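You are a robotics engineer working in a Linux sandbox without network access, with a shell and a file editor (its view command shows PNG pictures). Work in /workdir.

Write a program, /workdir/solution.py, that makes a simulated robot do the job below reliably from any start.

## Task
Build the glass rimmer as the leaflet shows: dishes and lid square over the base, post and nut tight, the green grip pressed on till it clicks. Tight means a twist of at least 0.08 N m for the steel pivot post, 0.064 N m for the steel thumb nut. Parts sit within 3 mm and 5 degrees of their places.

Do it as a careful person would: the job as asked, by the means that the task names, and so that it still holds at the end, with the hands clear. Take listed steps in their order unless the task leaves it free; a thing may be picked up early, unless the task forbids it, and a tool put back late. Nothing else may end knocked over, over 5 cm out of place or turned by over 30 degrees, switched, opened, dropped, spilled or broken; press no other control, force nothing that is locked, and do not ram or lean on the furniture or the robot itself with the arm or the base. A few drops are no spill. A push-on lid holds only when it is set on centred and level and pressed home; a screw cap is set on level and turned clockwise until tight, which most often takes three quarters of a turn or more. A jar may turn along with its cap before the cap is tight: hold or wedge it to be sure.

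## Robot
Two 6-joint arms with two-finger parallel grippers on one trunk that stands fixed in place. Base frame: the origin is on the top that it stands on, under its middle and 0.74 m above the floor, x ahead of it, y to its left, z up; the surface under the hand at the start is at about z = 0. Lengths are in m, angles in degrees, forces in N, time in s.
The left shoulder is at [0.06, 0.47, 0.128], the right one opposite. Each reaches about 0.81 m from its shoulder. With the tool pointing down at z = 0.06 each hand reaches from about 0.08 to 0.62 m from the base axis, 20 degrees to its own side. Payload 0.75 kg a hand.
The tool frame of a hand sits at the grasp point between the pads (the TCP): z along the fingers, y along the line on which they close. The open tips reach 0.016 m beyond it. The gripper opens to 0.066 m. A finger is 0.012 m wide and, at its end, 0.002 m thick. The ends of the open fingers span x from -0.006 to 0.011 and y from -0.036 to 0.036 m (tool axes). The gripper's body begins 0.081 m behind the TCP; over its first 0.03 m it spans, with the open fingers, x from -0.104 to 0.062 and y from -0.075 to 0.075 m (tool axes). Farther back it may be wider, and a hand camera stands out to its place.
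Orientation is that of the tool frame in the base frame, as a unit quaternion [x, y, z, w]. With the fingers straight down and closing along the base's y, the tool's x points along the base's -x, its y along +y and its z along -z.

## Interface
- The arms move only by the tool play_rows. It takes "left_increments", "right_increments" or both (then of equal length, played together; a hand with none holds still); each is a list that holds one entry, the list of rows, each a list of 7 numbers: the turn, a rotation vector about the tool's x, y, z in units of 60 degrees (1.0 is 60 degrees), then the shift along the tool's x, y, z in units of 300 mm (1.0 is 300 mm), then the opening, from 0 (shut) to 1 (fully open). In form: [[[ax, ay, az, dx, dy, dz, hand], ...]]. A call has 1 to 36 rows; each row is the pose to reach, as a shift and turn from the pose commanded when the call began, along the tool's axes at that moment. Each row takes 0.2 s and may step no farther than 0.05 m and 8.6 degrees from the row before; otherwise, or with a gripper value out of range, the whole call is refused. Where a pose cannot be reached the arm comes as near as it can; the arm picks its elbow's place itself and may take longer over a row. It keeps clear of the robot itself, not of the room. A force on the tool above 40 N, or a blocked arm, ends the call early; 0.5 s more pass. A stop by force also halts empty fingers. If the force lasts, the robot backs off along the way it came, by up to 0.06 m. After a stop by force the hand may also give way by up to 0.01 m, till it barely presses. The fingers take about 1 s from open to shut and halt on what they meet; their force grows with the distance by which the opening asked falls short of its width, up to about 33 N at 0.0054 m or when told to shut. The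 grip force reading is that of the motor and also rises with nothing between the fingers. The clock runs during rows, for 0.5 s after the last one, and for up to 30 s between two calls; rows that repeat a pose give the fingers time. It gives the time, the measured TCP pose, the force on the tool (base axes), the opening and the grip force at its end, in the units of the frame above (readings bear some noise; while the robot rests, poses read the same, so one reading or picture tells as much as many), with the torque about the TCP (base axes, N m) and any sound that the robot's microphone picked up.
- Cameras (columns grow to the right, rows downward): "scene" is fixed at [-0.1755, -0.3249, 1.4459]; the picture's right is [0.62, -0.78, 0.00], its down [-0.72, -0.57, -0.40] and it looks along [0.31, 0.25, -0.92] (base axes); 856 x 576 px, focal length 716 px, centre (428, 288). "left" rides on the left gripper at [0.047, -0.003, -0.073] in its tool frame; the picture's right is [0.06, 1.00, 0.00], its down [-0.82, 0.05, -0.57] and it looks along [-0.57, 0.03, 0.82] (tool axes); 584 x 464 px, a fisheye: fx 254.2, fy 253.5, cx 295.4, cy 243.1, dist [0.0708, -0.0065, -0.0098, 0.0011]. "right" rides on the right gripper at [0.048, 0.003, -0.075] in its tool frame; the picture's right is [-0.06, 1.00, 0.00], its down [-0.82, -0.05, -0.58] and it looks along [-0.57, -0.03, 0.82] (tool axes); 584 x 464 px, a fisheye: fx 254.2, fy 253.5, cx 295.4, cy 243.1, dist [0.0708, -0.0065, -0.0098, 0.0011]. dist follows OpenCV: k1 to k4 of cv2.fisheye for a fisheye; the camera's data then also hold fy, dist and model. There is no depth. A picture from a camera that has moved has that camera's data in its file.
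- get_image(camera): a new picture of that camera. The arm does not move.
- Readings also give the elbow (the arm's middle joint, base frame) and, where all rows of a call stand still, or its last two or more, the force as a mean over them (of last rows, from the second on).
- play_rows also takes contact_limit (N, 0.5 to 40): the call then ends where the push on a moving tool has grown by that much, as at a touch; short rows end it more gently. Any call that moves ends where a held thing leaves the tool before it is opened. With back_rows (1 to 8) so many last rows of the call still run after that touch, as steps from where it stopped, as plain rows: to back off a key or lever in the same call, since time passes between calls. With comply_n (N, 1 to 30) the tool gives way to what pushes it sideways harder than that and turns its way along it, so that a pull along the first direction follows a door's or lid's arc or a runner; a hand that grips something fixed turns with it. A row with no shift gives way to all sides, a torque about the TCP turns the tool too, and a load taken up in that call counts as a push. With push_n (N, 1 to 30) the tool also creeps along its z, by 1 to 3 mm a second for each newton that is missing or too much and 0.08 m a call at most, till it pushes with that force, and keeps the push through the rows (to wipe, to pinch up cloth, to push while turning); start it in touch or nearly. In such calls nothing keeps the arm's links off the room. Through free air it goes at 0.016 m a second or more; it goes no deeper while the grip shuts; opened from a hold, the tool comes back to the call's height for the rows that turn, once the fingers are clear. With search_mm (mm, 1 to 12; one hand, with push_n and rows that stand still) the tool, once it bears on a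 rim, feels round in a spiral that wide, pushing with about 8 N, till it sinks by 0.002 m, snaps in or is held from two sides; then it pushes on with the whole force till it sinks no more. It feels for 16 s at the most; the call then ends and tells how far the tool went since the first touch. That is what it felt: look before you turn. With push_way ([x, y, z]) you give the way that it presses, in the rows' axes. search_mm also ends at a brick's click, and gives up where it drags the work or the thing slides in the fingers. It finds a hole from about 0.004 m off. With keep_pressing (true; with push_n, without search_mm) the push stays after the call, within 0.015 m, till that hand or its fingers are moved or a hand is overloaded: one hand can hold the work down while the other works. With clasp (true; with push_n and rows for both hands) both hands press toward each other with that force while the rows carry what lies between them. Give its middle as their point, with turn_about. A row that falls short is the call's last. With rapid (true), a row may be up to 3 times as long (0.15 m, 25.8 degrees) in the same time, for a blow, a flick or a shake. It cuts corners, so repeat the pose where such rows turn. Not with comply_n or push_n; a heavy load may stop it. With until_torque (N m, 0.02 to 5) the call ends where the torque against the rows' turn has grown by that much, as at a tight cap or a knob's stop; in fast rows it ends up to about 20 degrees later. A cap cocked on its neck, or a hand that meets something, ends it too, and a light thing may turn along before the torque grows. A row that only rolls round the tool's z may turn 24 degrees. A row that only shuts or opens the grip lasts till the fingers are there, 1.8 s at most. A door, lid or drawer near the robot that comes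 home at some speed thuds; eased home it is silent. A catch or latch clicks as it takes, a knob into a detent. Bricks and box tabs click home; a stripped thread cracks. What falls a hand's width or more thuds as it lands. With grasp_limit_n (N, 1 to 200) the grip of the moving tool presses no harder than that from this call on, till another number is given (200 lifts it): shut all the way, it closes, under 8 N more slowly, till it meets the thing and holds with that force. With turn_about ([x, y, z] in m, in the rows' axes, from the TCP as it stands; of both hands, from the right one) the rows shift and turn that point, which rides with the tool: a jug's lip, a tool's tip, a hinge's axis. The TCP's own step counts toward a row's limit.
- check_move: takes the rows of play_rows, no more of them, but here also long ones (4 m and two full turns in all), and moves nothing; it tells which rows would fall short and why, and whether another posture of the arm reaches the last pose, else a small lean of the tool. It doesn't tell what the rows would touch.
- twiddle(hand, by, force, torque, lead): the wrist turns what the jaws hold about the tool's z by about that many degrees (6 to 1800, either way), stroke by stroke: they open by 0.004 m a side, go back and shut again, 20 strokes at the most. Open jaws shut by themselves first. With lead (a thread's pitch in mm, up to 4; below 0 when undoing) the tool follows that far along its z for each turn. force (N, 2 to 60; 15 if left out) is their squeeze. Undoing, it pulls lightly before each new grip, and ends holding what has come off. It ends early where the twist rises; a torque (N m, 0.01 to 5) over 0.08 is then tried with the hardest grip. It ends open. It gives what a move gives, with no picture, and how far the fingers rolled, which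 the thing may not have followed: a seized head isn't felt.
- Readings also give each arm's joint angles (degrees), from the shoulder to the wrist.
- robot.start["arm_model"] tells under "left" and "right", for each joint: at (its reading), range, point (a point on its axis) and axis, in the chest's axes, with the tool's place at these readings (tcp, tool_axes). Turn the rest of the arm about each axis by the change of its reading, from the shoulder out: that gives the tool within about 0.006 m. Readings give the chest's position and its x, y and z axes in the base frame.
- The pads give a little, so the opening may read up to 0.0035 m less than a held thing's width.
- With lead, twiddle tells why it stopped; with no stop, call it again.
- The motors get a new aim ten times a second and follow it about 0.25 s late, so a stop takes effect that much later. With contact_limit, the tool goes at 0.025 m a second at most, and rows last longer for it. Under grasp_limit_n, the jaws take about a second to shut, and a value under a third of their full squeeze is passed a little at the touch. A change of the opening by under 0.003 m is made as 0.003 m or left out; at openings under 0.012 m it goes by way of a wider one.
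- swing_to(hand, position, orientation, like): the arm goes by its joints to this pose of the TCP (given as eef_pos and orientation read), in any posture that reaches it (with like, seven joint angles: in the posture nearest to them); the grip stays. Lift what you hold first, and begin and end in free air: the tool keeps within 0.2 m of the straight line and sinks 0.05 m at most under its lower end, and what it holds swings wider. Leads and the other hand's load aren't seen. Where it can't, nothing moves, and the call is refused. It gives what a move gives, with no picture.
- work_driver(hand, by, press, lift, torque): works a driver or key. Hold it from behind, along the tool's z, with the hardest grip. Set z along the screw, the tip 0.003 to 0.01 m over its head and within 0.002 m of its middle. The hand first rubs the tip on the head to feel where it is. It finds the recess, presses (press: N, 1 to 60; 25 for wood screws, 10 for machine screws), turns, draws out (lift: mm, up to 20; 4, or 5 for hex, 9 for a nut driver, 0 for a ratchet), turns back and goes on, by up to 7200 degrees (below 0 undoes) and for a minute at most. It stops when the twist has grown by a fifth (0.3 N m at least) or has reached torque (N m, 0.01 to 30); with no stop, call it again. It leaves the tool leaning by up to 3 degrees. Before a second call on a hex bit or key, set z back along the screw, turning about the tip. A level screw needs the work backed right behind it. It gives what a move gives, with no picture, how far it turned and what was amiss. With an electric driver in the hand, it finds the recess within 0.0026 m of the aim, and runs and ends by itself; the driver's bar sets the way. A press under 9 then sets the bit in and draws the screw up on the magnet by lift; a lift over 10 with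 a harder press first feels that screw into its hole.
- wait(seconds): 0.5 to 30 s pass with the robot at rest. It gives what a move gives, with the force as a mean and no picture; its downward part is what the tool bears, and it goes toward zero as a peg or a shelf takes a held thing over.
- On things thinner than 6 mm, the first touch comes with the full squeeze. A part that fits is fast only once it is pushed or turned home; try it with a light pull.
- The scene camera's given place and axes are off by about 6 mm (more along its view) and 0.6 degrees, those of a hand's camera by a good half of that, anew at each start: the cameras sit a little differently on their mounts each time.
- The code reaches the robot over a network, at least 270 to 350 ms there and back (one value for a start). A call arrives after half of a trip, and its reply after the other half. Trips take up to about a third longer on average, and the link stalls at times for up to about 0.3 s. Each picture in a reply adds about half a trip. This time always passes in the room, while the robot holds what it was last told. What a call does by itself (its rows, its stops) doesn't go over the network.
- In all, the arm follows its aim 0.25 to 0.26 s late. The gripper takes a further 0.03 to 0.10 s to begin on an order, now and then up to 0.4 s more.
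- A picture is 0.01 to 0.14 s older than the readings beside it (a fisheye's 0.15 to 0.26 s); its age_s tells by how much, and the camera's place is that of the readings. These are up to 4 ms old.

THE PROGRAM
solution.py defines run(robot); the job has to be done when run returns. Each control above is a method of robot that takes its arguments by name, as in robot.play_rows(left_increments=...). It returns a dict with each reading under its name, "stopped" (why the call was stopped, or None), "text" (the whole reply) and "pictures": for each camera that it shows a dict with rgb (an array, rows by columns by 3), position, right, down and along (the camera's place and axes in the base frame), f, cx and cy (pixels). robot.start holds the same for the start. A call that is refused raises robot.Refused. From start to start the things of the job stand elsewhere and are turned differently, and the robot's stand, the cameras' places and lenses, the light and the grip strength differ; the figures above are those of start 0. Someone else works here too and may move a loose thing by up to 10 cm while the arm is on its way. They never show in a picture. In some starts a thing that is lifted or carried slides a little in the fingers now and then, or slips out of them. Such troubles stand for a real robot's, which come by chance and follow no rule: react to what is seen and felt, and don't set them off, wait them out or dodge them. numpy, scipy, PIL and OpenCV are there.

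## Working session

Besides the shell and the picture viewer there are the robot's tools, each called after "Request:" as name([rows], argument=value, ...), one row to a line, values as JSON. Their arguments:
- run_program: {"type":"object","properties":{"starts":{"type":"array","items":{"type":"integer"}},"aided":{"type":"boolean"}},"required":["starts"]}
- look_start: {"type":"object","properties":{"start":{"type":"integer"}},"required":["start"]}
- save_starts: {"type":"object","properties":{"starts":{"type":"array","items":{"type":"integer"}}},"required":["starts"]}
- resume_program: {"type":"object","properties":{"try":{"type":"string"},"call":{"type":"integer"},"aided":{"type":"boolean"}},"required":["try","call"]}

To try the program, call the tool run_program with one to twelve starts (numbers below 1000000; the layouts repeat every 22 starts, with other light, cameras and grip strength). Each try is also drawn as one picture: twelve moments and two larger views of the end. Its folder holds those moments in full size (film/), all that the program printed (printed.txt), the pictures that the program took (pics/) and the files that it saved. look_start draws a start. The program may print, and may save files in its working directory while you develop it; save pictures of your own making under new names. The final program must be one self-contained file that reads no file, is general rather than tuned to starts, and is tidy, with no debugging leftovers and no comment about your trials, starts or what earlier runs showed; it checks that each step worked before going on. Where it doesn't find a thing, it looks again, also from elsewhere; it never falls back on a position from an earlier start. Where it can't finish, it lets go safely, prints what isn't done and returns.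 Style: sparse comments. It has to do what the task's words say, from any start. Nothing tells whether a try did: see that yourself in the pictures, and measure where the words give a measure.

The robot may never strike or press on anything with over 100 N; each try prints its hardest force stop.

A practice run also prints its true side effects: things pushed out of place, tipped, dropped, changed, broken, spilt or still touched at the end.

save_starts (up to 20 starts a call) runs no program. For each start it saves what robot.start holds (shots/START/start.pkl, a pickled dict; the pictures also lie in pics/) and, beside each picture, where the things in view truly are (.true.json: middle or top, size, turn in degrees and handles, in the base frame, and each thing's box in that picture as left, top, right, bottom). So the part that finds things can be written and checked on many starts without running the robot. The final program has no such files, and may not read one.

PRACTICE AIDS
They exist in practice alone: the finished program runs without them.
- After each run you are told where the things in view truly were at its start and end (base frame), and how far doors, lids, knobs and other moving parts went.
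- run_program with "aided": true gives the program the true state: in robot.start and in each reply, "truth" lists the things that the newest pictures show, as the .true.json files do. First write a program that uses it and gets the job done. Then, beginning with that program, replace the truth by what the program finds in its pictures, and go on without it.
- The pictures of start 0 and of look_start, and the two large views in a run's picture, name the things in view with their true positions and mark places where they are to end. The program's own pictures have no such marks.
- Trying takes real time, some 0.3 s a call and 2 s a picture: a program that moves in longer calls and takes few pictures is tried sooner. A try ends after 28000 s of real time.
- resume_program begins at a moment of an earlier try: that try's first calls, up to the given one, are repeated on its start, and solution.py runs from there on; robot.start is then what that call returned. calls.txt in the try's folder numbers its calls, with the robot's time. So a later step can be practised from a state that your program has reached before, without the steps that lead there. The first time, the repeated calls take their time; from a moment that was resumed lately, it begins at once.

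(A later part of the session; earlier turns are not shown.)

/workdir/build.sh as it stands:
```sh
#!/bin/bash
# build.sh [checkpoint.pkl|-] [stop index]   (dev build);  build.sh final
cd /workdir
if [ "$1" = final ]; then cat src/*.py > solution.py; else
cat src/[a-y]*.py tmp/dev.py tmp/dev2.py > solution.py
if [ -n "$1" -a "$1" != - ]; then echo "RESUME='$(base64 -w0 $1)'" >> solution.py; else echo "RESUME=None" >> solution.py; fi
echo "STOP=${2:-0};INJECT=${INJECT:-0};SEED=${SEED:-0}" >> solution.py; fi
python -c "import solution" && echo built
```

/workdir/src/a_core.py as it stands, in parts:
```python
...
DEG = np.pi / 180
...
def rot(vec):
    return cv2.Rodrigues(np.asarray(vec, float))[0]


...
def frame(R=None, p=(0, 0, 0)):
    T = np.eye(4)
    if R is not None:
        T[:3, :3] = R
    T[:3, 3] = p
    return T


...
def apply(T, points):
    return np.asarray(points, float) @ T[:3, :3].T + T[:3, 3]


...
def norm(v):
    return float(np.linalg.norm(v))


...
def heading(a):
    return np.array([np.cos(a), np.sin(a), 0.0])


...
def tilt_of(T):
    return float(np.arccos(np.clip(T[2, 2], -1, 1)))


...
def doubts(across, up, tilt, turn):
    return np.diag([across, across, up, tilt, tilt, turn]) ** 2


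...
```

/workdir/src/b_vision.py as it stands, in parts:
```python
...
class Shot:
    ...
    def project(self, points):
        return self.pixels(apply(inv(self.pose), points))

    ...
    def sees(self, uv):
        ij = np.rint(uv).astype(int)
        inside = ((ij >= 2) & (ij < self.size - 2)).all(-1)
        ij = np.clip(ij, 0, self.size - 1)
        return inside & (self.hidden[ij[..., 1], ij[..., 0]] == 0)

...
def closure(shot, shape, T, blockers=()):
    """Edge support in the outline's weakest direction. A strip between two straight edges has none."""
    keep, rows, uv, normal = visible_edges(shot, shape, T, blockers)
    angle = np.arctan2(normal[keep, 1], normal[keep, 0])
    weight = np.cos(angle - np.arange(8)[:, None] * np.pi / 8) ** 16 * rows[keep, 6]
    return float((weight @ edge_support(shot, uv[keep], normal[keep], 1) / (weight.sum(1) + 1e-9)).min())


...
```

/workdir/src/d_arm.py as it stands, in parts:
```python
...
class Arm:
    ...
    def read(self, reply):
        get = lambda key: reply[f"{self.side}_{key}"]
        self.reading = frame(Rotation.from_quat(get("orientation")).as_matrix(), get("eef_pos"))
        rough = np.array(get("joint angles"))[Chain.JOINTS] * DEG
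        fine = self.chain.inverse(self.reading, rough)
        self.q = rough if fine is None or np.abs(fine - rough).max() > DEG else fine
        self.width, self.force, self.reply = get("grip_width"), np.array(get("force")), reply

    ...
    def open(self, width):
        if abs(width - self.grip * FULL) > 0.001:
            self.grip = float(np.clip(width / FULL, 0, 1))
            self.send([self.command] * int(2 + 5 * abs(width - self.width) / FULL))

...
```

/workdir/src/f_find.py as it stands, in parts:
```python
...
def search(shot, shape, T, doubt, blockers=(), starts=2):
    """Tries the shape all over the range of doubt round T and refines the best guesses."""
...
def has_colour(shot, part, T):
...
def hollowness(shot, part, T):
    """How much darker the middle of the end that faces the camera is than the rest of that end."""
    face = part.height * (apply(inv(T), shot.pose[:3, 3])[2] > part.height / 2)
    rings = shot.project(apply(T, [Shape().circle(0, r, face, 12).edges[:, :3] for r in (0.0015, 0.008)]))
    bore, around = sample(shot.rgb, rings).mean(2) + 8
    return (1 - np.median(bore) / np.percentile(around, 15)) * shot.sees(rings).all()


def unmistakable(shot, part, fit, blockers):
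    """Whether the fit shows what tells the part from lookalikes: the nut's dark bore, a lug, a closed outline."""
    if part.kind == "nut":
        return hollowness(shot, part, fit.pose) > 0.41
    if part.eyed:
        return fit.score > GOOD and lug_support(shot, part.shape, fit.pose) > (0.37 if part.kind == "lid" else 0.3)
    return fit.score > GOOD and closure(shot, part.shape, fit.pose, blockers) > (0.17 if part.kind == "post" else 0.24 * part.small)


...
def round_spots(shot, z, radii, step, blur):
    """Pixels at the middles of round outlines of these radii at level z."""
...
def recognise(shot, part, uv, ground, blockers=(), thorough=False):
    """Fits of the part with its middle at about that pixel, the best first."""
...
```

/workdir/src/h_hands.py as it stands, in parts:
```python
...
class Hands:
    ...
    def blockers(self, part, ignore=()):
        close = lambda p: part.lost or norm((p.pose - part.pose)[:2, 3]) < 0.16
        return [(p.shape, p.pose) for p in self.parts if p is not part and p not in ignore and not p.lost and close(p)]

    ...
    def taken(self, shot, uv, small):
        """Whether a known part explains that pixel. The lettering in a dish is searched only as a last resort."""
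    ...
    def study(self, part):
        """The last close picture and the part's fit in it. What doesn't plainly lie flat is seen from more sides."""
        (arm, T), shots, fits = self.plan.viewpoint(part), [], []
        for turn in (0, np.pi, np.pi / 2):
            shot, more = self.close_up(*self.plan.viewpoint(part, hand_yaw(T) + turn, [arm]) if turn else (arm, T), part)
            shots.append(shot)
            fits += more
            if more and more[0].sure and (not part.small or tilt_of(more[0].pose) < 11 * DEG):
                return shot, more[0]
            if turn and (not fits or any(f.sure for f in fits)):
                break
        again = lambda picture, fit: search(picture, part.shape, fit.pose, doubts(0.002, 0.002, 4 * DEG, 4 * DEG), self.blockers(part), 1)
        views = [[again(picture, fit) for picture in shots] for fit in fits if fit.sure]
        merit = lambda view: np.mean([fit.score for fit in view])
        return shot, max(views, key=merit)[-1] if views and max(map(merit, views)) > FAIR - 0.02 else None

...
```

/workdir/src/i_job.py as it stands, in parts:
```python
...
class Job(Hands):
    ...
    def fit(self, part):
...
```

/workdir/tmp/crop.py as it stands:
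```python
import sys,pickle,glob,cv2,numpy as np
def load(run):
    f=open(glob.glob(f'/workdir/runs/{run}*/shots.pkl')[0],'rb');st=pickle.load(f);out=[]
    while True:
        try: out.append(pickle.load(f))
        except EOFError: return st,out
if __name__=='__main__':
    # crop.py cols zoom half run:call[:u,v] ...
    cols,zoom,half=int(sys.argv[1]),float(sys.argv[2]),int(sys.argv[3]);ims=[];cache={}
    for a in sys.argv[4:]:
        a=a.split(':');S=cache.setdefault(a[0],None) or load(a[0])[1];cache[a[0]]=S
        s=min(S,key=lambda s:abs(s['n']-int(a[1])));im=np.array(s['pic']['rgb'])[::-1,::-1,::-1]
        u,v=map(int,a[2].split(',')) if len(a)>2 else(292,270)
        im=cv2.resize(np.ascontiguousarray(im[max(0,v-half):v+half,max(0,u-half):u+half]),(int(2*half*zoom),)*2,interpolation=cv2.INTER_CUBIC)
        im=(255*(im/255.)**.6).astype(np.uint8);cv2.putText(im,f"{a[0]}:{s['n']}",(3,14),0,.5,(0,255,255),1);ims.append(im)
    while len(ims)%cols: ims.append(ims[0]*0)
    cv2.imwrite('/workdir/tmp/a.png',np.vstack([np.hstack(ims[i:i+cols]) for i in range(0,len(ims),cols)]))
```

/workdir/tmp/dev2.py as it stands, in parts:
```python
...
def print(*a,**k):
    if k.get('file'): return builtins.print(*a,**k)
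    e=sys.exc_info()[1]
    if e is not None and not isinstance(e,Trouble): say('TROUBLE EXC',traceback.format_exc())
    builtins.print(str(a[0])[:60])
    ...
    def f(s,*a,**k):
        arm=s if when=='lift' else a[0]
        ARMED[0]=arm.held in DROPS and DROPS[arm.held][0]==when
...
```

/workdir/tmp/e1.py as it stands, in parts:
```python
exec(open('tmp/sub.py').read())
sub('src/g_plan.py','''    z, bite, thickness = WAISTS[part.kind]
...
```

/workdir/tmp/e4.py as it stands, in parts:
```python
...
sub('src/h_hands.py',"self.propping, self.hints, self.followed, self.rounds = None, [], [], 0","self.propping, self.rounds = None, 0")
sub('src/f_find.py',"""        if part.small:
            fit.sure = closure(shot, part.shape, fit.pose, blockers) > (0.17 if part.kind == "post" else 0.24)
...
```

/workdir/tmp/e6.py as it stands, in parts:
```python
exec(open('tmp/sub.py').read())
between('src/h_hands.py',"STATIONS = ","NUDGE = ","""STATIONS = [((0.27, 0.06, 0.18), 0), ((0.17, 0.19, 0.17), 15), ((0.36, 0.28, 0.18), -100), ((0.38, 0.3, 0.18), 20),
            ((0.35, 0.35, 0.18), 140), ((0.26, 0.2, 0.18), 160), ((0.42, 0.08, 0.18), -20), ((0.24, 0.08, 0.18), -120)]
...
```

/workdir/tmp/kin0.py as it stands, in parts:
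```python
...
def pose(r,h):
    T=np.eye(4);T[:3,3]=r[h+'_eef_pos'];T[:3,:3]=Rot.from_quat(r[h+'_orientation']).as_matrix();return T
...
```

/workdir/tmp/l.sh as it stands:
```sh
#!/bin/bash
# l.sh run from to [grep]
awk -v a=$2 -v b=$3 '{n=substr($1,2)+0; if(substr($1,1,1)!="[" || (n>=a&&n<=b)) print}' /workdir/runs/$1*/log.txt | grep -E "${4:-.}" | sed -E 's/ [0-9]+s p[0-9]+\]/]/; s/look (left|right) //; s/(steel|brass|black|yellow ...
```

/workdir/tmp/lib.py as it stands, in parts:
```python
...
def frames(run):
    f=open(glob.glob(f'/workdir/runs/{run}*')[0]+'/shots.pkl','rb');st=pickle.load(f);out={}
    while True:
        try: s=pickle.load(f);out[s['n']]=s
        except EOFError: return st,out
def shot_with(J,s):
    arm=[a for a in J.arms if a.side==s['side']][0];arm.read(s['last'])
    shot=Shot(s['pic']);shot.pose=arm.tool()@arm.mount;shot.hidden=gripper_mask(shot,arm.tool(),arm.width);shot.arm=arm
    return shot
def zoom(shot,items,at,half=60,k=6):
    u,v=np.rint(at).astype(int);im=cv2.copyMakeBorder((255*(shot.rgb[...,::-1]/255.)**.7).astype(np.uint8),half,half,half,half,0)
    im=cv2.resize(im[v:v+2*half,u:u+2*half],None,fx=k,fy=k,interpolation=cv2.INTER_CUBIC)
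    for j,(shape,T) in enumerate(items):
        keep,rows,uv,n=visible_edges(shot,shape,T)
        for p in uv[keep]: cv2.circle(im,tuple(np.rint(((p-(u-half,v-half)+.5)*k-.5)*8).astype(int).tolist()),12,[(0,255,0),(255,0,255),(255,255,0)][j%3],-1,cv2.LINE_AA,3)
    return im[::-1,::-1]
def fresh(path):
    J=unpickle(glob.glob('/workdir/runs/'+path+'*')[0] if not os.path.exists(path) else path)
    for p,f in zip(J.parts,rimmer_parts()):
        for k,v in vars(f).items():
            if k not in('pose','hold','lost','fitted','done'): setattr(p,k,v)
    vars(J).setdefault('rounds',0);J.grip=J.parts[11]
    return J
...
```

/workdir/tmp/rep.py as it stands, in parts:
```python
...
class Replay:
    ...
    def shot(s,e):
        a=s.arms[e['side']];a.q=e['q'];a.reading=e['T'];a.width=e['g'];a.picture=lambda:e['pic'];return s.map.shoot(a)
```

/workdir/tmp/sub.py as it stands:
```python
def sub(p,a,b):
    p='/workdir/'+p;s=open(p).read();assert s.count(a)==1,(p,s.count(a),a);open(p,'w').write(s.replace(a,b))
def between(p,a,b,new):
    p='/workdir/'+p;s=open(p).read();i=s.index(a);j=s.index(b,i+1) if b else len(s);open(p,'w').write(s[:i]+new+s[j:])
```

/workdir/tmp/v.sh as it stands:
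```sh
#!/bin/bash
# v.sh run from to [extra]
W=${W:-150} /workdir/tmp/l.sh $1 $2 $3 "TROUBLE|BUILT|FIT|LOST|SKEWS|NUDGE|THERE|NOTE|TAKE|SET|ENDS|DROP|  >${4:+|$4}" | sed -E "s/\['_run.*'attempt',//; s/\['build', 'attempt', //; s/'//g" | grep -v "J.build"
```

```bash
cd /workdir && tmp/v.sh 048_start110 170 400 "FIX|push" | cut -c1-150 | head -40
```

```text
[176] FIT post cpu 1
[183] NOTE post 0.50 [309 -232 21.] err [5.1 6.8 -0.4] 80/78
[189] NOTE post 0.49 [306 -235 18.] err [3.3 4 -0.9] 77/78
[192] TAKE right post STAGE yaw 45 lean 27 [43 -10 148 0 17 -9.]
[208] SET DOWN post
[213] push [1.4 1.2 3.1][0.4 -0.1 0.1][2.5 2.2 1.6] 3.2
[214] push [1.2 1.3 4 ][0.4 -0.1 -0.1][2.6 1.3 4.3] 1.2
[223] NOTE post 0.60 [405 -65 2.] err [2.6 5.3 2.1]
[223] TAKE right post direct yaw -76 lean 0 [50 39 59 -2 84 121.]
[244] push [2.1 -2.9 13.7][-1.2 -0.3 -0 ][-1.6 6.8 16.3] None
[255] push [-1.8 0.5 6.8][0.3 0.1 -0.1][-0.6 5.5 13.9] 15.8
[256] FIX post [-1.9 1 2.8] TRUE [204 -6 13.] yaw 150.0 0 base [286 2 0.] yaw -175.0 0
[369] FIX post [0 0 1.2] TRUE [204 -6 8.] yaw 154.0 0 base [286 1 0.] yaw -175.0 0
```

```bash
cd /workdir && ls runs/047_start125 | grep ck_grip; tmp/v.sh 047_start125 1200 1700 | grep -i "grip" | head -20; INJECT=0 ./build.sh runs/047_start116/ck_nut_733.pkl 11
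```

```text
ck_grip_1262.pkl
ck_grip_1286.pkl
[1262] FIT grip cpu 403
[1267] NOTE grip 0.69 [206 -449 9.] err [-2 -1.2 -0.2]
[1269] TAKE right grip direct yaw 1 lean 10 [7 -18 150 2 56 4.]
[1281] DROP grip lift [209 -448 39.]
[1281] TROUBLE dropped [fit, fit_grip, pick, rise, move, follow, _dropping]
[1286] FIT grip cpu 405
[1292] NOTE grip 0.67 [225 -395 4.] err [-6.6 -2.6 -5.4] 0/180
[1295] NOTE grip 0.61 [230 -392 7.] err [-2.2 0.1 -2 ] 0/180
[1297] TAKE right grip STAGE yaw 30 lean 30 [27 7 131 -1 71 -3.]
[1319] SET DOWN grip
[1319] TROUBLE no place to set the grip down fit, fit_grip, pick, set_down, cheapest]
[1325] SET DOWN grip
[1325] TROUBLE no place to set the grip down  recover, set_down, cheapest]
[1327] SET DOWN grip
[1327] TROUBLE no place to set the grip down  recover, set_down, cheapest]
[1329] SET DOWN grip
[1329] TROUBLE no place to set the grip down  recover, set_down, cheapest]
[1331] SET DOWN grip
[1331] TROUBLE no place to set the grip down  recover, set_down, cheapest]
[1333] SET DOWN grip
built
```

Request:
resume_program(try="047_start116", call=733, aided=true)

```text
start 116: the program ran to its end; ended at 3634 s after 574 calls; force stops 0; side effects: none; picture: runs/049_start116/film.png
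truly, at the start (base frame, m): black rimmer base middle [0.208, -0.01, 0.013], turned -30.0 degrees; yellow sponge ring middle [0.458, -0.414, 0.018], turned 88.0 degrees; white salt dish middle [0.209, -0.275, 0.02], turned 94.0 degrees; brass spacer middle [0.212, 0.243, 0.015], turned 97.0 degrees; pink sugar dish middle [0.413, 0.383, 0.02], turned -90.0 degrees; brass spacer middle [0.282, 0.277, 0.015], turned 161.0 degrees; red spice dish middle [0.251, 0.471, 0.02], turned 85.0 degrees; brass spacer middle [0.378, 0.183, 0.015], turned -53.0 degrees; black rimmer lid middle [0.457, -0.25, 0.022], turned 79.0 degrees; steel pivot post middle [0.301, -0.47, 0.062], turned 176.0 degrees; steel thumb nut middle [0.405, 0.26, 0.018], turned -15.0 degrees; green lid grip middle [0.37, -0.446, 0.019], turned -98.0 degrees; left rimmer board middle [0.335, 0.326, 0.005], turned -90.0 degrees; right rimmer board middle [0.347, -0.378, 0.011], turned -94.0 degrees; rimmer leaflet middle [0.612, 0.385, 0.133], turned -87.0 degrees
truly, at the end (base frame, m): black rimmer base middle [0.247, 0.002, 0.013], turned -175.0 degrees; white salt dish middle [0.248, 0.002, 0.037], turned -175.0 degrees; pink sugar dish middle [0.247, 0.006, 0.059], turned -172.0 degrees; red spice dish middle [0.248, 0.003, 0.081], turned -175.0 degrees; black rimmer lid middle [0.248, 0.003, 0.105], turned -175.0 degrees; steel pivot post middle [0.184, -0.003, 0.061], turned -176.0 degrees; steel thumb nut middle [0.047, 0.21, 0.015], turned 160.0 degrees; green lid grip middle [0.369, -0.446, 0.019], turned -98.0 degrees; right rimmer board middle [0.347, -0.378, 0.011], turned -94.0 degrees; left rimmer board middle [0.335, 0.326, 0.005], turned -90.0 degrees; rimmer leaflet middle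 [0.612, 0.385, 0.133], turned -87.0 degrees; red t-shirt middle [0.429, -0.732, 0.042], its own corners (two of the hem, then the upper outer ends) [[0.306, -0.734, 0.004], [0.444, -0.712, 0.001], [0.337, -0.858, 0.002], [0.355, -0.67, 0.001]], the middle of its top edge [0.558, -0.762, 0.004], 13% lying open
Trouble: the fingers missed the steel nut.
Trouble: the steel nut is nowhere to be seen.
Trouble: the steel nut is nowhere to be seen.
Trouble: the steel nut is nowhere to be seen.
Trouble: the steel nut is nowhere to be seen.
Trouble: the steel nut is nowhere to be seen.
Trouble: the steel nut is nowhere to be seen.
Trouble: the steel nut is nowhere to be seen.
EXC
```

```bash
cd /workdir && awk '/FIT steel nut/{n++} n==1' runs/049_start116/log.txt | cut -c1-170 | head -60
```

```text
[733 0s p0] FIT steel nut cpu 1
[735 1549s p1]   see black base 0.54 s1.00 50 43 0 59 0 44 0 51 0 65  d [ 0.  -0.6  0. ] err [ 8.  -1.6  0.1] yaw -0.4 skews -0.3 0.7 -0.1 0.0
[735 1549s p1] INSPECT steel nut
[735 1549s p1] SURVEY right ((0.24, 0.08, 0.18), -120)
[737 1558s p2]   see black base 0.63 s0.91 47 51 0 0 0 68 0 63 0 74  d [-0.   0.4  0. ] err [ 7.9 -1.2  0.1] yaw -0.4 skews -0.3 0.7 -0.0 0.0
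[737 1558s p2] SURVEY left ((0.24, 0.08, 0.18), -120)
[741 1576s p3]   see black base 0.58 s0.91 44 64 0 0 0 50 0 60 0 74  d [-0.5  0.   0. ] err [ 7.4 -1.1  0.1] yaw -0.2 skews -0.3 0.7 -0.1 0.0
[741 1576s p3]  NOTE steel nut 0.56 [167.  17.  10.] err [ 4.2 -0.6  4.7] tilt 30/160
[750 1607s p5]  NOTE steel nut 0.53 [171.  23.   6.] err [4.7 1.6 1.9] tilt 0/160
[750 1607s p5] TAKE left steel nut direct yaw -33 lean 20 [ 83.  22. 103. -24.  46.  62.]
[755 1624s p6]   see steel nut 0.42/0.42 s1.00   d [ 0.3 -0.4  0.2] err [5.  1.2 2.1] tilt 0/160 
[757 1627s p7]   see steel nut 0.39/0.39 s1.00   d [-0.3  0.  -0.1] err [4.8 1.2 2.1] tilt 0/160 
[759 1631s p7]   settle True 1 [0.5 0.5 0.1]mm [ 0.2 -0.3 -0. ]deg
[760 1631s p8]   see steel nut 0.36/0.35 s1.00   d [-0.4  0.3 -0.3] err [4.4 1.5 1.8] tilt 0/160 
[761 1634s p8]  width 0.0288 33.1
[762 1634s p9]   held steel nut 0.34/0.43 s0.73 d [-6.9  0.6  2.8]mm [  3.3 -16.1   0.1]deg err [ 8.9 -1.3  1.2] tilt 16/160
[764 1637s p10]   held steel nut 0.36/0.43 s0.79 d [-4.3 -0.7  0.3]mm [  1.  -15.3   1.2]deg err [ 9.7 -2.4  1.4] tilt 31/162
[768 1646s p11]   held steel nut 0.37/0.39 s0.74 d [0. 0. 0.]mm [ 0. -0. -0.]deg err [ 9.3 -0.8  1.1] tilt 0/165
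[768 1646s p11]   see black base 0.58 s0.44 70 0 0 75 0 71 0 0 0 60  d [-0.7  0.1  0. ] err [ 6.4 -0.9  0.1] yaw 0.2 skews -0.3 0.7 -0.1 0.1
[768 1646s p11] MATE steel nut 0.1145
[777 1660s p11]   settle False 8 [-1.1  1.7 -0. ]mm [ 0.6  0.  -0.1]deg
[778 1660s p12]   held steel nut 0.36/0.39 s0.78 d [0. 0. 0.]mm [ 0. -0. -0.]deg err [9.5 0.  0.7] tilt 1/167
[778 1660s p12]   see black base 0.60 s0.40 71 0 0 0 0 65 0 55 0 61  d [-0.6  0.2  0. ] err [ 5.8 -0.7  0.1] yaw 0.1 skews -0.3 0.7 -0.1 0.1
[783 1667s p12]   settle True 5 [ 0.1  0.4 -0. ]mm [ 0.1  0.1 -0.1]deg
[784 1667s p13]   held steel nut 0.36/0.40 s0.79 d [0. 0. 0.]mm [ 0. -0. -0.]deg err [ 9.1 -0.2  0.7] tilt 0/167
[784 1667s p13]   see black base 0.58 s0.41 71 0 0 0 0 65 0 0 0 59  d [-0.2 -0.2 -0. ] err [ 5.6 -0.9  0.1] yaw 0.1 skews -0.3 0.7 -0.1 0.1
[785 1670s p13]  push [-5.5 -1.   5.3]mm [-0.1  0.5 -0.6]deg [ 0.2 -4.4 13.9] 110.8
[788 1675s p13]   settle True 1 [ 0.2 -0.1 -1. ]mm [-0.   0.2  0.1]deg
[789 1675s p14]   held steel nut 0.36/0.59 s0.82 d [-0.1 -0.6 -3.1]mm [ -1.  -21.6  -3. ]deg err [ 6.2 -2.1  0.1] tilt 22/150
[789 1675s p14]   see black base 0.62 s0.39 74 0 0 0 0 67 0 0 0 68  d [-0.3 -0.2 -0. ] err [ 5.4 -1.1  0.1] yaw 0.1 skews -0.3 0.7 -0.1 0.1
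[793 1683s p14]   settle True 3 [ 0.9 -0.1 -0.9]mm [-0.2  0.6  0.3]deg
[794 1683s p15]   held steel nut 0.51/0.56 s0.82 d [0.2 0.1 2.2]mm [-0.3  4.3 -0.8]deg err [ 6.2 -1.9 -0.9] tilt 5/172
[794 1683s p15]   see black base 0.55 s0.19 0 0 0 0 0 0 0 0 0 56  d [0.6 0.3 0. ] err [ 6.  -0.8  0.1] yaw 0.1 skews -0.3 0.7 -0.1 0.1
[801 1694s p15]   settle True 7 [ 0.4  0.2 -1.1]mm [ 0.7  0.3 -0.2]deg
[802 1694s p16]   held steel nut 0.56/0.57 s0.82 d [ 0.1 -0.1 -0.6]mm [ 0.2 -0.7  0.4]deg err [ 5.2 -2.1 -0.8] tilt 1/167
[802 1694s p16]   see black base 0.52 s0.16 0 0 0 0 0 0 0 0 0 53  d [-0. -0. -0.] err [ 5.9 -0.8  0.1] yaw 0.1 skews -0.3 0.7 -0.1 0.1
[803 1697s p16]  push [2.4 1.  7.9]mm [-0.7  0.2  0.4]deg [ 5.2 -4.8 12.3] 113.4
[805 1701s p16]   settle True 0 [ 0.4  0.  -0.4]mm [ 0.  -0.4 -0.1]deg
[806 1701s p17]   held steel nut 0.55/0.65 s0.74 d [-2.1  0.1  4. ]mm [0.2 7.5 0.2]deg err [ 6.4 -0.8 -6.3] tilt 7/177
[806 1701s p17]   see black base 0.53 s0.14 0 0 0 0 0 0 0 0 0 51  d [ 0.9  0.3 -0. ] err [ 6.9 -0.6  0.1] yaw -0.0 skews -0.3 0.7 -0.1 0.1
[812 1710s p17]   settle True 5 [-0.1 -0.4 -1.5]mm [-0.2 -0.4 -0.1]deg
[813 1710s p18]   held steel nut 0.60/0.60 s0.86 d [ 0.3 -0.4  0.5]mm [-0.2  0.8  0.1]deg err [ 6.7 -1.6 -6.2] tilt 0/171
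[813 1710s p18]   see black base 0.66 s0.17 72 0 0 0 0 0 0 0 0 64  d [ 0.2 -0.   0. ] err [ 7.  -0.6  0.1] yaw -0.0 skews -0.3 0.7 -0.1 0.1
[814 1713s p18]  push [-0.7  0.6  3.6]mm [-0.2 -0.1 -0.2]deg [-1.5  3.7  4.6] 109.1
[815 1715s p18]  let go
[815 1715s p18] FIX steel nut [-1.9  1.   1.1]  TRUE [179.  11. 109.] yaw 26.0 tilt 105 base [266.   4.   0.] yaw -175.0 tilt 0
[816 1715s p19]   see black base 0.47 s0.69 69 0 0 0 0 0 0 0 0 65 32  d [ 0.5  0.1 -0. ] err [ 7.5 -0.5  0.1] yaw -0.0 skews -0.3 0.7 -0.1 0.1
[823 1724s p19]   > play_rows {} heard: thud
[832 1735s p19]  rolls *10 *10 *7 *8 *11 *10 *6 *9 *9 *14 *8 *10 *11
[834 1738s p19]   settle True 1 [-0.9  0.1 -1.2]mm [-0.1  0.  -0.6]deg
[835 1738s p20]   see black base 0.53 s0.88 50 0 0 78 0 63 0 66 0 63 25  d [-0.1  0.5  0. ] err [ 7.4 -0.1  0.1] yaw 0.1 skews -0.3 0.7 -0.0 0.1
[836 1743s p20] TROUBLE the fingers missed the steel nut ['_run_code', 'build', 'attempt', 'fit', 'fit', 'fit_nut', 'screw']
[842 1759s p20] == checkpoint nut
```

```bash
cd /workdir && cat > tmp/t24.py <<'E'
exec(open('/workdir/tmp/lib.py').read())
st,F=frames('049_start116');J=fresh('049_start116/ck_nut_733');nut=J.parts[10];ims=[]
for n in [k for k in F if 741<=k<=757]:
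    s=F[n];t=[x for x in s['truth'] if 'nut' in x['name']][0];shot=shot_with(J,s)
    c=np.array(t['centre'])+(.006,-.001,0);uv=shot.project(c)
    sp=[p for p in round_spots(shot,.012,(.012,.0145),.001,.002) if norm(p-uv)<25]
    for spot in sp[:1]+[uv]:
        fits=recognise(shot,nut,spot,.004,J.blockers(nut),True)
        print(n,np.round(spot-uv),[(round(tilt_of(f.pose)/DEG),round(float(f.score),2),round(float(f.worth),2),bool(f.sure)) for f in fits])
    best=max((search(shot,nut.shape,frame(R,c-R@nut.middle),doubts(.003,.003,6*DEG,6*DEG),(),1) for R in [rot(heading(a)*160*DEG) for a in np.arange(12)*30*DEG]),key=lambda f:f.worth)
    print('   true',round(tilt_of(best.pose)/DEG),round(best.score,2),round(hollowness(shot,nut,best.pose),2),has_colour(shot,nut,best.pose))
    ims.append(np.ascontiguousarray(zoom(shot,[(nut.shape,best.pose)]+[(nut.shape,f.pose) for f in fits[:1]],uv,50,3)))
cv2.imwrite('tmp/a.png',np.hstack(ims))
E
python tmp/t24.py
```

```text
741 [1. 2.] [(35, 0.53, 0.68, True), (31, 0.54, 0.67, True), (146, 0.51, 0.66, True), (28, 0.49, 0.64, True), (32, 0.46, 0.61, True), (1, 0.46, 0.5, False)]
741 [0. 0.] [(32, 0.55, 0.69, True), (31, 0.54, 0.68, True), (35, 0.53, 0.68, True), (146, 0.53, 0.67, True), (33, 0.46, 0.61, True), (1, 0.46, 0.49, False)]
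   true 162 0.63 0.75 True
745 [-1.  4.] [(156, 0.65, 0.8, True), (158, 0.65, 0.79, True), (24, 0.57, 0.71, True), (22, 0.55, 0.69, True), (1, 0.5, 0.69, True), (27, 0.55, 0.68, True)]
745 [0. 0.] [(156, 0.65, 0.8, True), (158, 0.65, 0.79, True), (25, 0.58, 0.72, True), (22, 0.56, 0.7, True), (1, 0.49, 0.68, True), (32, 0.52, 0.65, True)]
   true 159 0.66 0.65 True
750 [-0. -2.] [(4, 0.54, 0.72, True), (175, 0.52, 0.67, True), (6, 0.49, 0.62, True), (25, 0.47, 0.61, True), (21, 0.45, 0.6, True), (20, 0.44, 0.59, True)]
750 [0. 0.] [(3, 0.53, 0.72, True), (160, 0.58, 0.72, True), (175, 0.52, 0.67, True), (7, 0.49, 0.62, True), (25, 0.47, 0.62, True), (20, 0.44, 0.59, True)]
   true 159 0.57 0.5 True
755 [-2. 14.] [(159, 0.67, 0.81, True), (159, 0.66, 0.8, True), (19, 0.55, 0.7, True), (45, 0.46, 0.6, True), (29, 0.44, 0.59, True)]
755 [0. 0.] [(159, 0.67, 0.81, True), (159, 0.66, 0.8, True), (159, 0.66, 0.8, True), (20, 0.55, 0.69, True), (34, 0.49, 0.63, True)]
   true 159 0.67 0.62 True
757 [-5. 18.] [(159, 0.69, 0.83, True), (159, 0.69, 0.83, True), (159, 0.68, 0.81, True), (34, 0.52, 0.52, False), (35, 0.52, 0.5, False)]
757 [0. 0.] [(159, 0.69, 0.84, True), (159, 0.69, 0.83, True), (159, 0.69, 0.83, True), (159, 0.68, 0.81, True)]
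   true 159 0.69 0.76 True
```

View /workdir/tmp/a.png

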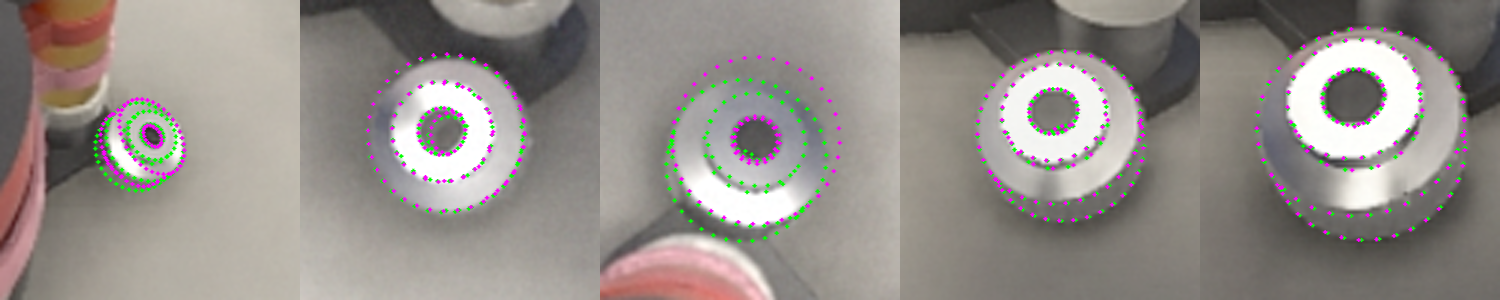

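```bash
cd /workdir && python - <<'E'
exec(open('tmp/sub.py').read())
sub('src/h_hands.py','''            shots.append(shot)
            fits += more
            if more and more[0].sure and (not part.small or tilt_of(more[0].pose) < 11 * DEG):
                return shot, more[0]
''','''            plain = lambda fit: tilt_of(fit.pose) < 11 * DEG and (fit.score > 0.6 or part.kind != "nut")
            if more and more[0].sure and (not part.small or plain(more[0]) and not any(f.sure for f in fits)):
                return shot, more[0]
            shots.append(shot)
            fits += more
''')
E
grep -h "NOTE steel nut" runs/04[07]*/log.txt | grep -v tilt | awk '{print $7}' | sort | uniq -c | tr '\n' ' '
cat > tmp/t25.py <<'E'
exec(open('/workdir/tmp/lib.py').read())
run,ck,lo,hi=sys.argv[1],sys.argv[2],int(sys.argv[3]),int(sys.argv[4])
st,F=frames(run);J=fresh(f'{run}/{ck}');nut=J.parts[10];nut.lost=True
for n in F:
    if not lo<=n<=hi: continue
    s=F[n];shot=shot_with(J,s);t=[x for x in s['truth'] if 'nut' in x['name']]
    if shot.arm.width<.05: continue
    c=np.array(t[0]['centre']) if t else np.ones(3);out=[]
    vis=bool(t) and bool(shot.sees(shot.project(c))) and norm((c-shot.pose[:3,3])[:2])<.3
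    for uv in round_spots(shot,.02,(.012,.0145),.001,.0015):
        if J.taken(shot,uv,True): continue
        for f in recognise(shot,nut,uv,.008)[:1]:
            e=norm(apply(f.pose,nut.middle)-c)
            if f.score>.47 or e<.025: out.append(f"{'TRUE' if e<.025 else 'false'} t{tilt_of(f.pose)/DEG:.0f} s{f.score:.2f} c{closure(shot,nut.shape,f.pose):.2f} h{hollowness(shot,nut,f.pose):.2f} seen{f.seen:.1f} {np.round(f.pose[:2,3]*1e3)};")
    if vis or out: print(n,f'vis {norm((c-shot.pose[:3,3])[:2]):.2f}' if vis else '',*out,flush=True)
E
(timeout 550 python tmp/t25.py 049_start116 ck_nut_842 842 960 > tmp/o0.txt 2>&1 &  timeout 550 python tmp/t25.py 047_start130 ck_nut 900 1018 > tmp/o1.txt 2>&1; wait; echo; cut -c1-250 tmp/o0.txt; echo; cut -c1-250 tmp/o1.txt)
```

```text
      1 0.45       1 0.49       1 0.52       1 0.53       1 0.54       1 0.55       4 0.56       1 0.57       1 0.58       1 0.60       3 0.61       3 0.63       2 0.64       4 0.65       7 0.66       1 0.67       7 0.68       4 0.69       4 0.70       5 0.72       2 0.73       2 0.74       1 0.75       2 0.76       2 0.78       2 0.79 
844  false t86 s0.60 c0.03 h0.00 seen0.6 [300. -93.];
846  TRUE t147 s0.57 c0.31 h0.02 seen1.0 [ 62. 196.]; false t72 s0.58 c0.03 h0.00 seen1.0 [569. 170.]; false t42 s0.56 c0.22 h-0.00 seen0.8 [ 7. 46.]; false t39 s0.52 c0.11 h-0.02 seen1.0 [526. 184.]; false t143 s0.56 c0.02 h-0.07 seen1.0 [505. 190.]
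850 vis 0.23 false t30 s0.52 c0.26 h-0.00 seen0.6 [-13. -51.]; false t56 s0.63 c0.02 h-0.22 seen0.8 [ 37. -25.];
853  false t134 s0.48 c0.00 h-0.02 seen1.0 [291. 150.];
856  false t36 s0.58 c0.00 h-0.01 seen0.9 [495. 202.]; false t104 s0.49 c0.02 h-0.07 seen1.0 [202. -73.]; false t37 s0.52 c0.13 h-0.14 seen1.0 [525. 182.]; false t146 s0.55 c0.00 h-0.11 seen1.0 [504. 192.];
860  false t100 s0.57 c0.02 h-0.04 seen1.0 [ 183. -467.];
864 vis 0.08 TRUE t89 s0.64 c0.10 h-0.15 seen0.9 [ 50. 201.];
873 vis 0.26 TRUE t98 s0.45 c0.12 h-0.05 seen1.0 [ 62. 201.];
877  false t119 s0.56 c0.10 h-0.00 seen1.0 [ 496. -254.]; false t140 s0.49 c0.00 h-0.00 seen0.8 [288. 148.]; false t72 s0.54 c0.00 h-0.00 seen0.8 [301. -67.]; false t119 s0.50 c0.00 h-0.02 seen1.0 [ 485. -250.];
880  false t56 s0.57 c0.00 h-0.06 seen1.0 [531. 248.]; false t56 s0.57 c0.00 h-0.12 seen0.9 [495. 401.]; false t81 s0.48 c0.12 h-0.40 seen1.0 [619. 394.]; false t46 s0.47 c0.01 h-0.01 seen1.0 [613. 331.]; false t28 s0.50 c0.00 h-0.21 seen1.0 [533. 37
883  false t49 s0.60 c0.03 h-0.08 seen0.9 [ 126. -377.];
886  false t84 s0.47 c0.27 h-1.87 seen1.0 [593. 188.]; false t1 s0.49 c0.15 h-0.00 seen0.6 [607. 338.]; false t4 s0.49 c0.23 h-0.12 seen1.0 [626. 278.];
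892  false t158 s0.54 c0.23 h-0.30 seen1.0 [608. 341.]; false t50 s0.66 c0.06 h-0.35 seen1.0 [532. 338.]; false t52 s0.50 c0.09 h-0.11 seen1.0 [518. 438.]; false t49 s0.54 c0.00 h-0.09 seen0.8 [505. 259.]; false t51 s0.56 c0.00 h-0.04 seen0.8 [531. 2
895  false t42 s0.52 c0.01 h-0.01 seen1.0 [  77. -549.]; false t48 s0.55 c0.02 h-0.05 seen1.0 [ 174. -491.]; false t43 s0.50 c0.03 h-0.00 seen1.0 [  86. -549.]; false t47 s0.56 c0.01 h-0.09 seen1.0 [ 127. -378.]; false t46 s0.56 c0.00 h-0.06 seen1.0 
898  false t81 s0.49 c0.03 h-0.09 seen1.0 [533. 426.]; false t58 s0.53 c0.00 h-0.00 seen0.8 [505. 362.]; false t133 s0.53 c0.00 h-0.16 seen1.0 [189. 450.]; false t46 s0.50 c0.03 h0.04 seen0.8 [552. 506.]; false t60 s0.55 c0.00 h-0.14 seen1.0 [489. 37
902  false t137 s0.51 c0.00 h-0.10 seen0.9 [ 271. -203.]; false t86 s0.61 c0.03 h-0.01 seen0.6 [297. -91.];
904  false t40 s0.54 c0.00 h-0.05 seen0.9 [ 1. -9.];
906  false t141 s0.71 c0.04 h-0.03 seen0.8 [503. 231.]; false t143 s0.63 c0.00 h-0.03 seen1.0 [506. 204.]; false t142 s0.62 c0.03 h0.01 seen1.0 [502. 190.]; false t36 s0.62 c0.00 h-0.05 seen1.0 [497. 223.];
909  false t39 s0.57 c0.00 h-0.09 seen1.0 [ 4. -1.];
911  false t144 s0.63 c0.00 h-0.04 seen1.0 [505. 317.]; false t141 s0.53 c0.00 h-0.01 seen1.0 [501. 267.]; false t35 s0.64 c0.00 h-0.10 seen1.0 [503. 237.]; false t140 s0.53 c0.00 h-0.03 seen1.0 [503. 290.]; false t142 s0.64 c0.00 h-0.01 seen1.0 [505
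914  false t45 s0.55 c0.00 h-0.04 seen1.0 [  44. -362.]; false t58 s0.49 c0.00 h-0.00 seen1.0 [194. -49.];
917 vis 0.10 TRUE t58 s0.44 c0.15 h-0.59 seen1.0 [ 61. 220.]; false t55 s0.52 c0.00 h-0.06 seen1.0 [193.  42.]; false t45 s0.57 c0.01 h-0.01 seen1.0 [ 45. 359.];
921  false t42 s0.55 c0.01 h-0.03 seen1.0 [ 161. -409.];
924 vis 0.26 TRUE t81 s0.50 c0.14 h-0.07 seen1.0 [ 66. 219.]; false t58 s0.57 c0.00 h-0.05 seen1.0 [195. 452.]; TRUE t79 s0.52 c0.09 h-0.14 seen1.0 [ 62. 219.]; TRUE t99 s0.50 c0.09 h-0.06 seen1.0 [ 44. 204.]; false t146 s0.51 c0.00 h-0.45 seen1.0 [3
927  false t53 s0.50 c0.00 h-0.05 seen1.0 [505. 210.]; false t110 s0.54 c0.06 h-0.04 seen1.0 [537. 187.]; false t70 s0.66 c0.05 h-0.02 seen0.9 [556. 158.]; false t53 s0.51 c0.00 h-0.05 seen1.0 [504. 184.]; false t110 s0.53 c0.05 h-0.04 seen1.0 [547. 
930  false t28 s0.59 c0.32 h-1.91 seen0.7 [574. 232.]; false t80 s0.50 c0.00 h-0.02 seen1.0 [616. 181.]; false t53 s0.54 c0.06 h-0.09 seen1.0 [528. 186.]; false t80 s0.60 c0.00 h-0.16 seen1.0 [586. 172.]; false t100 s0.59 c0.14 h-0.05 seen1.0 [538. 1
933  false t30 s0.55 c0.00 h-0.05 seen0.8 [ 64. -48.]; false t53 s0.48 c0.05 h-0.07 seen1.0 [ 482. -426.];
936  false t88 s0.49 c0.08 h0.09 seen1.0 [611. 324.]; false t52 s0.55 c0.19 h-0.16 seen0.9 [519. 435.]; false t54 s0.51 c0.01 h-0.06 seen0.8 [493. 273.]; false t94 s0.60 c0.01 h-0.01 seen1.0 [606. 276.]; false t90 s0.47 c0.00 h-0.10 seen1.0 [609. 305
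939  false t51 s0.56 c0.03 h-0.00 seen1.0 [ 174. -486.]; false t42 s0.53 c0.03 h-0.00 seen1.0 [ 169. -414.]; false t42 s0.50 c0.01 h0.01 seen1.0 [ 184. -396.];
942  false t47 s0.56 c0.06 h-0.28 seen1.0 [575. 202.]; false t53 s0.48 c0.04 h-0.23 seen1.0 [520. 440.]; false t51 s0.58 c0.00 h-0.08 seen0.8 [533. 254.]; false t51 s0.54 c0.00 h-0.04 seen1.0 [482. 454.]; false t50 s0.60 c0.00 h-0.14 seen0.7 [510. 25
946  false t45 s0.57 c0.01 h-0.08 seen1.0 [ 128. -380.]; false t45 s0.61 c0.01 h-0.00 seen0.7 [ 207. -492.]; false t44 s0.57 c0.01 h-0.00 seen1.0 [ 168. -441.]; false t136 s0.49 c0.00 h-0.04 seen1.0 [ 181. -410.];
950  false t58 s0.57 c0.05 h-0.07 seen1.0 [518. 438.]; false t45 s0.51 c0.00 h0.00 seen1.0 [200. 454.]; false t59 s0.56 c0.00 h-0.06 seen1.0 [489. 366.]; false t59 s0.58 c0.06 h-0.11 seen1.0 [516. 562.]; false t58 s0.60 c0.01 h-0.09 seen1.0 [496. 380
953  false t38 s0.61 c0.03 h-0.07 seen1.0 [499. 232.]; false t73 s0.57 c0.01 h0.01 seen1.0 [547. 151.]; false t39 s0.62 c0.00 h-0.06 seen1.0 [495. 202.]; false t105 s0.51 c0.04 h-0.00 seen1.0 [534. 181.];
957  false t71 s0.48 c0.04 h-0.00 seen1.0 [ 494. -260.]; false t46 s0.54 c0.00 h-0.01 seen1.0 [ 125. -374.]; false t128 s0.66 c0.00 h0.01 seen1.0 [ 179. -476.];
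959  false t47 s0.49 c0.00 h-0.00 seen0.7 [261. -88.];

901 vis 0.25 false t40 s0.58 c0.16 h-0.09 seen1.0 [138. 110.];
905 vis 0.04 false t43 s0.64 c0.00 h-0.11 seen1.0 [510. 355.]; false t107 s0.48 c0.07 h-0.01 seen1.0 [196. -81.]; false t40 s0.64 c0.07 h-0.00 seen1.0 [510. 404.]; TRUE t98 s0.55 c0.22 h-0.31 seen1.0 [207.  33.]; TRUE t97 s0.51 c0.10 h-0.23 seen1.0 [
908  false t127 s0.52 c0.00 h-0.22 seen1.0 [35.  6.]; false t54 s0.48 c0.00 h-0.06 seen1.0 [ 95. 357.];
910  false t56 s0.57 c0.09 h-0.22 seen1.0 [551. 206.]; TRUE t99 s0.64 c0.35 h0.39 seen1.0 [205.  43.]; TRUE t91 s0.51 c0.05 h-0.06 seen1.0 [199.  41.]; false t81 s0.48 c0.06 h-0.60 seen1.0 [532. 210.]; false t65 s0.62 c0.08 h-0.00 seen0.7 [511. 321.]
912  false t125 s0.54 c0.01 h-0.04 seen1.0 [531. 287.]; false t52 s0.48 c0.00 h-0.08 seen1.0 [521. 270.]; false t54 s0.49 c0.00 h-0.15 seen1.0 [520. 211.]; false t37 s0.48 c0.07 h-0.11 seen1.0 [618. 287.];
915  false t61 s0.50 c0.01 h-0.08 seen1.0 [518. 491.]; false t59 s0.60 c0.00 h-0.05 seen1.0 [508. 446.]; false t128 s0.48 c0.22 h-0.02 seen1.0 [605. 368.]; false t83 s0.57 c0.07 h-0.62 seen0.8 [593. 356.]; false t90 s0.47 c0.01 h-0.03 seen1.0 [534. 2
919 vis 0.18 TRUE t92 s0.58 c0.39 h0.49 seen1.0 [205.  38.]; false t43 s0.56 c0.01 h-0.07 seen0.8 [115. 372.]; TRUE t91 s0.58 c0.42 h0.48 seen1.0 [200.  33.];
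921 vis 0.01 TRUE t90 s0.57 c0.14 h-0.58 seen1.0 [208.  35.];
926 vis 0.10
929 vis 0.12 TRUE t93 s0.60 c0.39 h0.66 seen1.0 [204.  37.];
933 vis 0.10 false t38 s0.48 c0.00 h-0.52 seen0.9 [212.  65.]; false t38 s0.51 c0.00 h-0.97 seen0.8 [220.  64.];
936 vis 0.11 TRUE t90 s0.60 c0.29 h-0.86 seen1.0 [205.  36.];
937 vis 0.11 TRUE t91 s0.59 c0.34 h-1.02 seen1.0 [205.  36.];
939 vis 0.10 TRUE t41 s0.44 c0.16 h-0.15 seen1.0 [207.  45.]; false t54 s0.48 c0.00 h-0.07 seen0.8 [168. -78.]; false t39 s0.56 c0.01 h-0.09 seen0.8 [117. 366.]; TRUE t90 s0.55 c0.00 h-0.16 seen1.0 [198.  38.]; false t41 s0.68 c0.00 h0.00 seen1.0 [  
941 vis 0.04 false t43 s0.63 c0.00 h-0.10 seen1.0 [511. 357.]; false t108 s0.48 c0.08 h0.00 seen1.0 [196. -83.]; false t40 s0.57 c0.02 h-0.09 seen1.0 [516. 406.]; TRUE t86 s0.52 c0.11 h-0.78 seen1.0 [206.  43.]; TRUE t98 s0.54 c0.21 h-0.21 seen1.0 [2
946 vis 0.12 false t72 s0.57 c0.02 h0.02 seen1.0 [542. 166.]; false t39 s0.61 c0.36 h-0.02 seen1.0 [512. 190.];
949 vis 0.16 false t39 s0.59 c0.00 h-0.03 seen0.8 [ 112. -357.]; false t138 s0.53 c0.04 h-0.13 seen1.0 [29. 18.]; false t43 s0.58 c0.08 h-0.07 seen1.0 [  43. -353.];
954  false t129 s0.53 c0.00 h-0.10 seen1.0 [34.  7.]; false t55 s0.49 c0.00 h-0.01 seen1.0 [ 93. 355.];
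957 vis 0.18 TRUE t92 s0.59 c0.41 h0.42 seen1.0 [204.  38.]; false t43 s0.55 c0.00 h-0.00 seen0.7 [114. 373.];
959 vis 0.01 TRUE t89 s0.58 c0.22 h-0.64 seen1.0 [209.  35.];
964 vis 0.10
967 vis 0.12 TRUE t92 s0.58 c0.35 h0.67 seen1.0 [205.  37.];
972 vis 0.10 TRUE t91 s0.59 c0.32 h0.28 seen1.0 [204.  37.]; false t42 s0.50 c0.04 h-0.00 seen0.8 [228.  73.];
977 vis 0.01 TRUE t89 s0.59 c0.28 h-0.23 seen1.0 [206.  36.]; false t56 s0.58 c0.02 h-0.19 seen0.7 [ 29. -23.]; false t50 s0.60 c0.04 h-0.37 seen0.7 [  6. -33.];
981 vis 0.12 TRUE t91 s0.57 c0.06 h-1.06 seen1.0 [205.  36.];
983 vis 0.10 TRUE t49 s0.45 c0.19 h-0.19 seen1.0 [205.  43.]; TRUE t66 s0.42 c0.12 h0.01 seen1.0 [207.  37.]; false t40 s0.54 c0.00 h-0.06 seen0.7 [113. 365.]; false t41 s0.67 c0.00 h0.04 seen1.0 [  6. -11.]; false t41 s0.68 c0.00 h-0.05 seen1.0 [  5
985 vis 0.05 false t43 s0.63 c0.00 h-0.10 seen1.0 [510. 358.]; false t108 s0.49 c0.07 h-0.03 seen1.0 [197. -84.]; false t41 s0.62 c0.05 h-0.10 seen1.0 [515. 407.]; TRUE t98 s0.52 c0.09 h-0.26 seen1.0 [203.  35.]; false t41 s0.65 c0.00 h-0.05 seen1.0 
990 vis 0.12 false t74 s0.57 c0.00 h-0.08 seen1.0 [544. 168.]; false t40 s0.66 c0.00 h-0.00 seen1.0 [512. 197.];
993 vis 0.16 false t39 s0.57 c0.00 h0.01 seen0.8 [ 114. -358.]; false t39 s0.53 c0.01 h-1.12 seen1.0 [30. 18.]; false t44 s0.54 c0.04 h-0.10 seen1.0 [  43. -352.];
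998  false t55 s0.49 c0.01 h-0.07 seen1.0 [ 94. 356.]; false t118 s0.52 c0.04 h-0.05 seen1.0 [141. 427.];
1001 vis 0.18 TRUE t92 s0.58 c0.39 h0.59 seen1.0 [204.  38.]; false t43 s0.56 c0.00 h-0.00 seen0.7 [113. 373.]; TRUE t91 s0.61 c0.41 h0.60 seen1.0 [199.  33.];
1003 vis 0.01 TRUE t90 s0.61 c0.13 h-0.13 seen1.0 [207.  36.];
1008 vis 0.10
1010 vis 0.12 TRUE t93 s0.58 c0.36 h0.77 seen1.0 [205.  36.]; false t41 s0.62 c0.00 h0.10 seen0.9 [  3. -41.];
```

```bash
cd /workdir && python - <<'E'
exec(open('tmp/sub.py').read())
sub('src/f_find.py','''        return hollowness(shot, part, fit.pose) > 0.41
''','''        toppled = part.pose is not None and abs(fit.pose[2, 2]) < 0.25 and fit.score > 0.52 and fit.seen > 0.9
        return hollowness(shot, part, fit.pose) > 0.41 or toppled and closure(shot, part.shape, fit.pose, blockers) > 0.2
''')
E
INJECT=0 ./build.sh runs/047_start116/ck_nut_733.pkl 11
```

```text
built
```

Request:
resume_program(try="047_start116", call=733, aided=true)

```text
start 116: the program ran to its end; ended at 2279 s after 327 calls; force stops 0; side effects: none; picture: runs/050_start116/film.png
truly, at the start (base frame, m): black rimmer base middle [0.208, -0.01, 0.013], turned -30.0 degrees; yellow sponge ring middle [0.458, -0.414, 0.018], turned 88.0 degrees; white salt dish middle [0.209, -0.275, 0.02], turned 94.0 degrees; brass spacer middle [0.212, 0.243, 0.015], turned 97.0 degrees; pink sugar dish middle [0.413, 0.383, 0.02], turned -90.0 degrees; brass spacer middle [0.282, 0.277, 0.015], turned 161.0 degrees; red spice dish middle [0.251, 0.471, 0.02], turned 85.0 degrees; brass spacer middle [0.378, 0.183, 0.015], turned -53.0 degrees; black rimmer lid middle [0.457, -0.25, 0.022], turned 79.0 degrees; steel pivot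 post middle [0.301, -0.47, 0.062], turned 176.0 degrees; steel thumb nut middle [0.405, 0.26, 0.018], turned -15.0 degrees; green lid grip middle [0.37, -0.446, 0.019], turned -98.0 degrees; left rimmer board middle [0.335, 0.326, 0.005], turned -90.0 degrees; right rimmer board middle [0.347, -0.378, 0.011], turned -94.0 degrees; rimmer leaflet middle [0.612, 0.385, 0.133], turned -87.0 degrees
truly, at the end (base frame, m): black rimmer base middle [0.234, 0.005, 0.013], turned 169.0 degrees; white salt dish middle [0.235, 0.005, 0.037], turned 169.0 degrees; brass spacer middle [0.172, 0.016, 0.086], turned 146.0 degrees; pink sugar dish middle [0.235, 0.008, 0.059], turned 173.0 degrees; brass spacer middle [0.172, 0.017, 0.064], turned 74.0 degrees; red spice dish middle [0.235, 0.005, 0.081], turned 170.0 degrees; brass spacer middle [0.173, 0.016, 0.042], turned 97.0 degrees; black rimmer lid middle [0.235, 0.005, 0.105], turned 169.0 degrees; steel pivot post middle [0.172, 0.017, 0.061], turned 167.0 degrees; steel thumb nut middle [0.172, 0.017, 0.109], turned -21.0 degrees; green lid grip middle [0.369, -0.446, 0.019], turned -98.0 degrees; right rimmer board middle [0.347, -0.378, 0.011], turned -94.0 degrees; left rimmer board middle [0.335, 0.326, 0.005], turned -90.0 degrees
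Trouble: the steel nut won't lie so that it can be taken.
```

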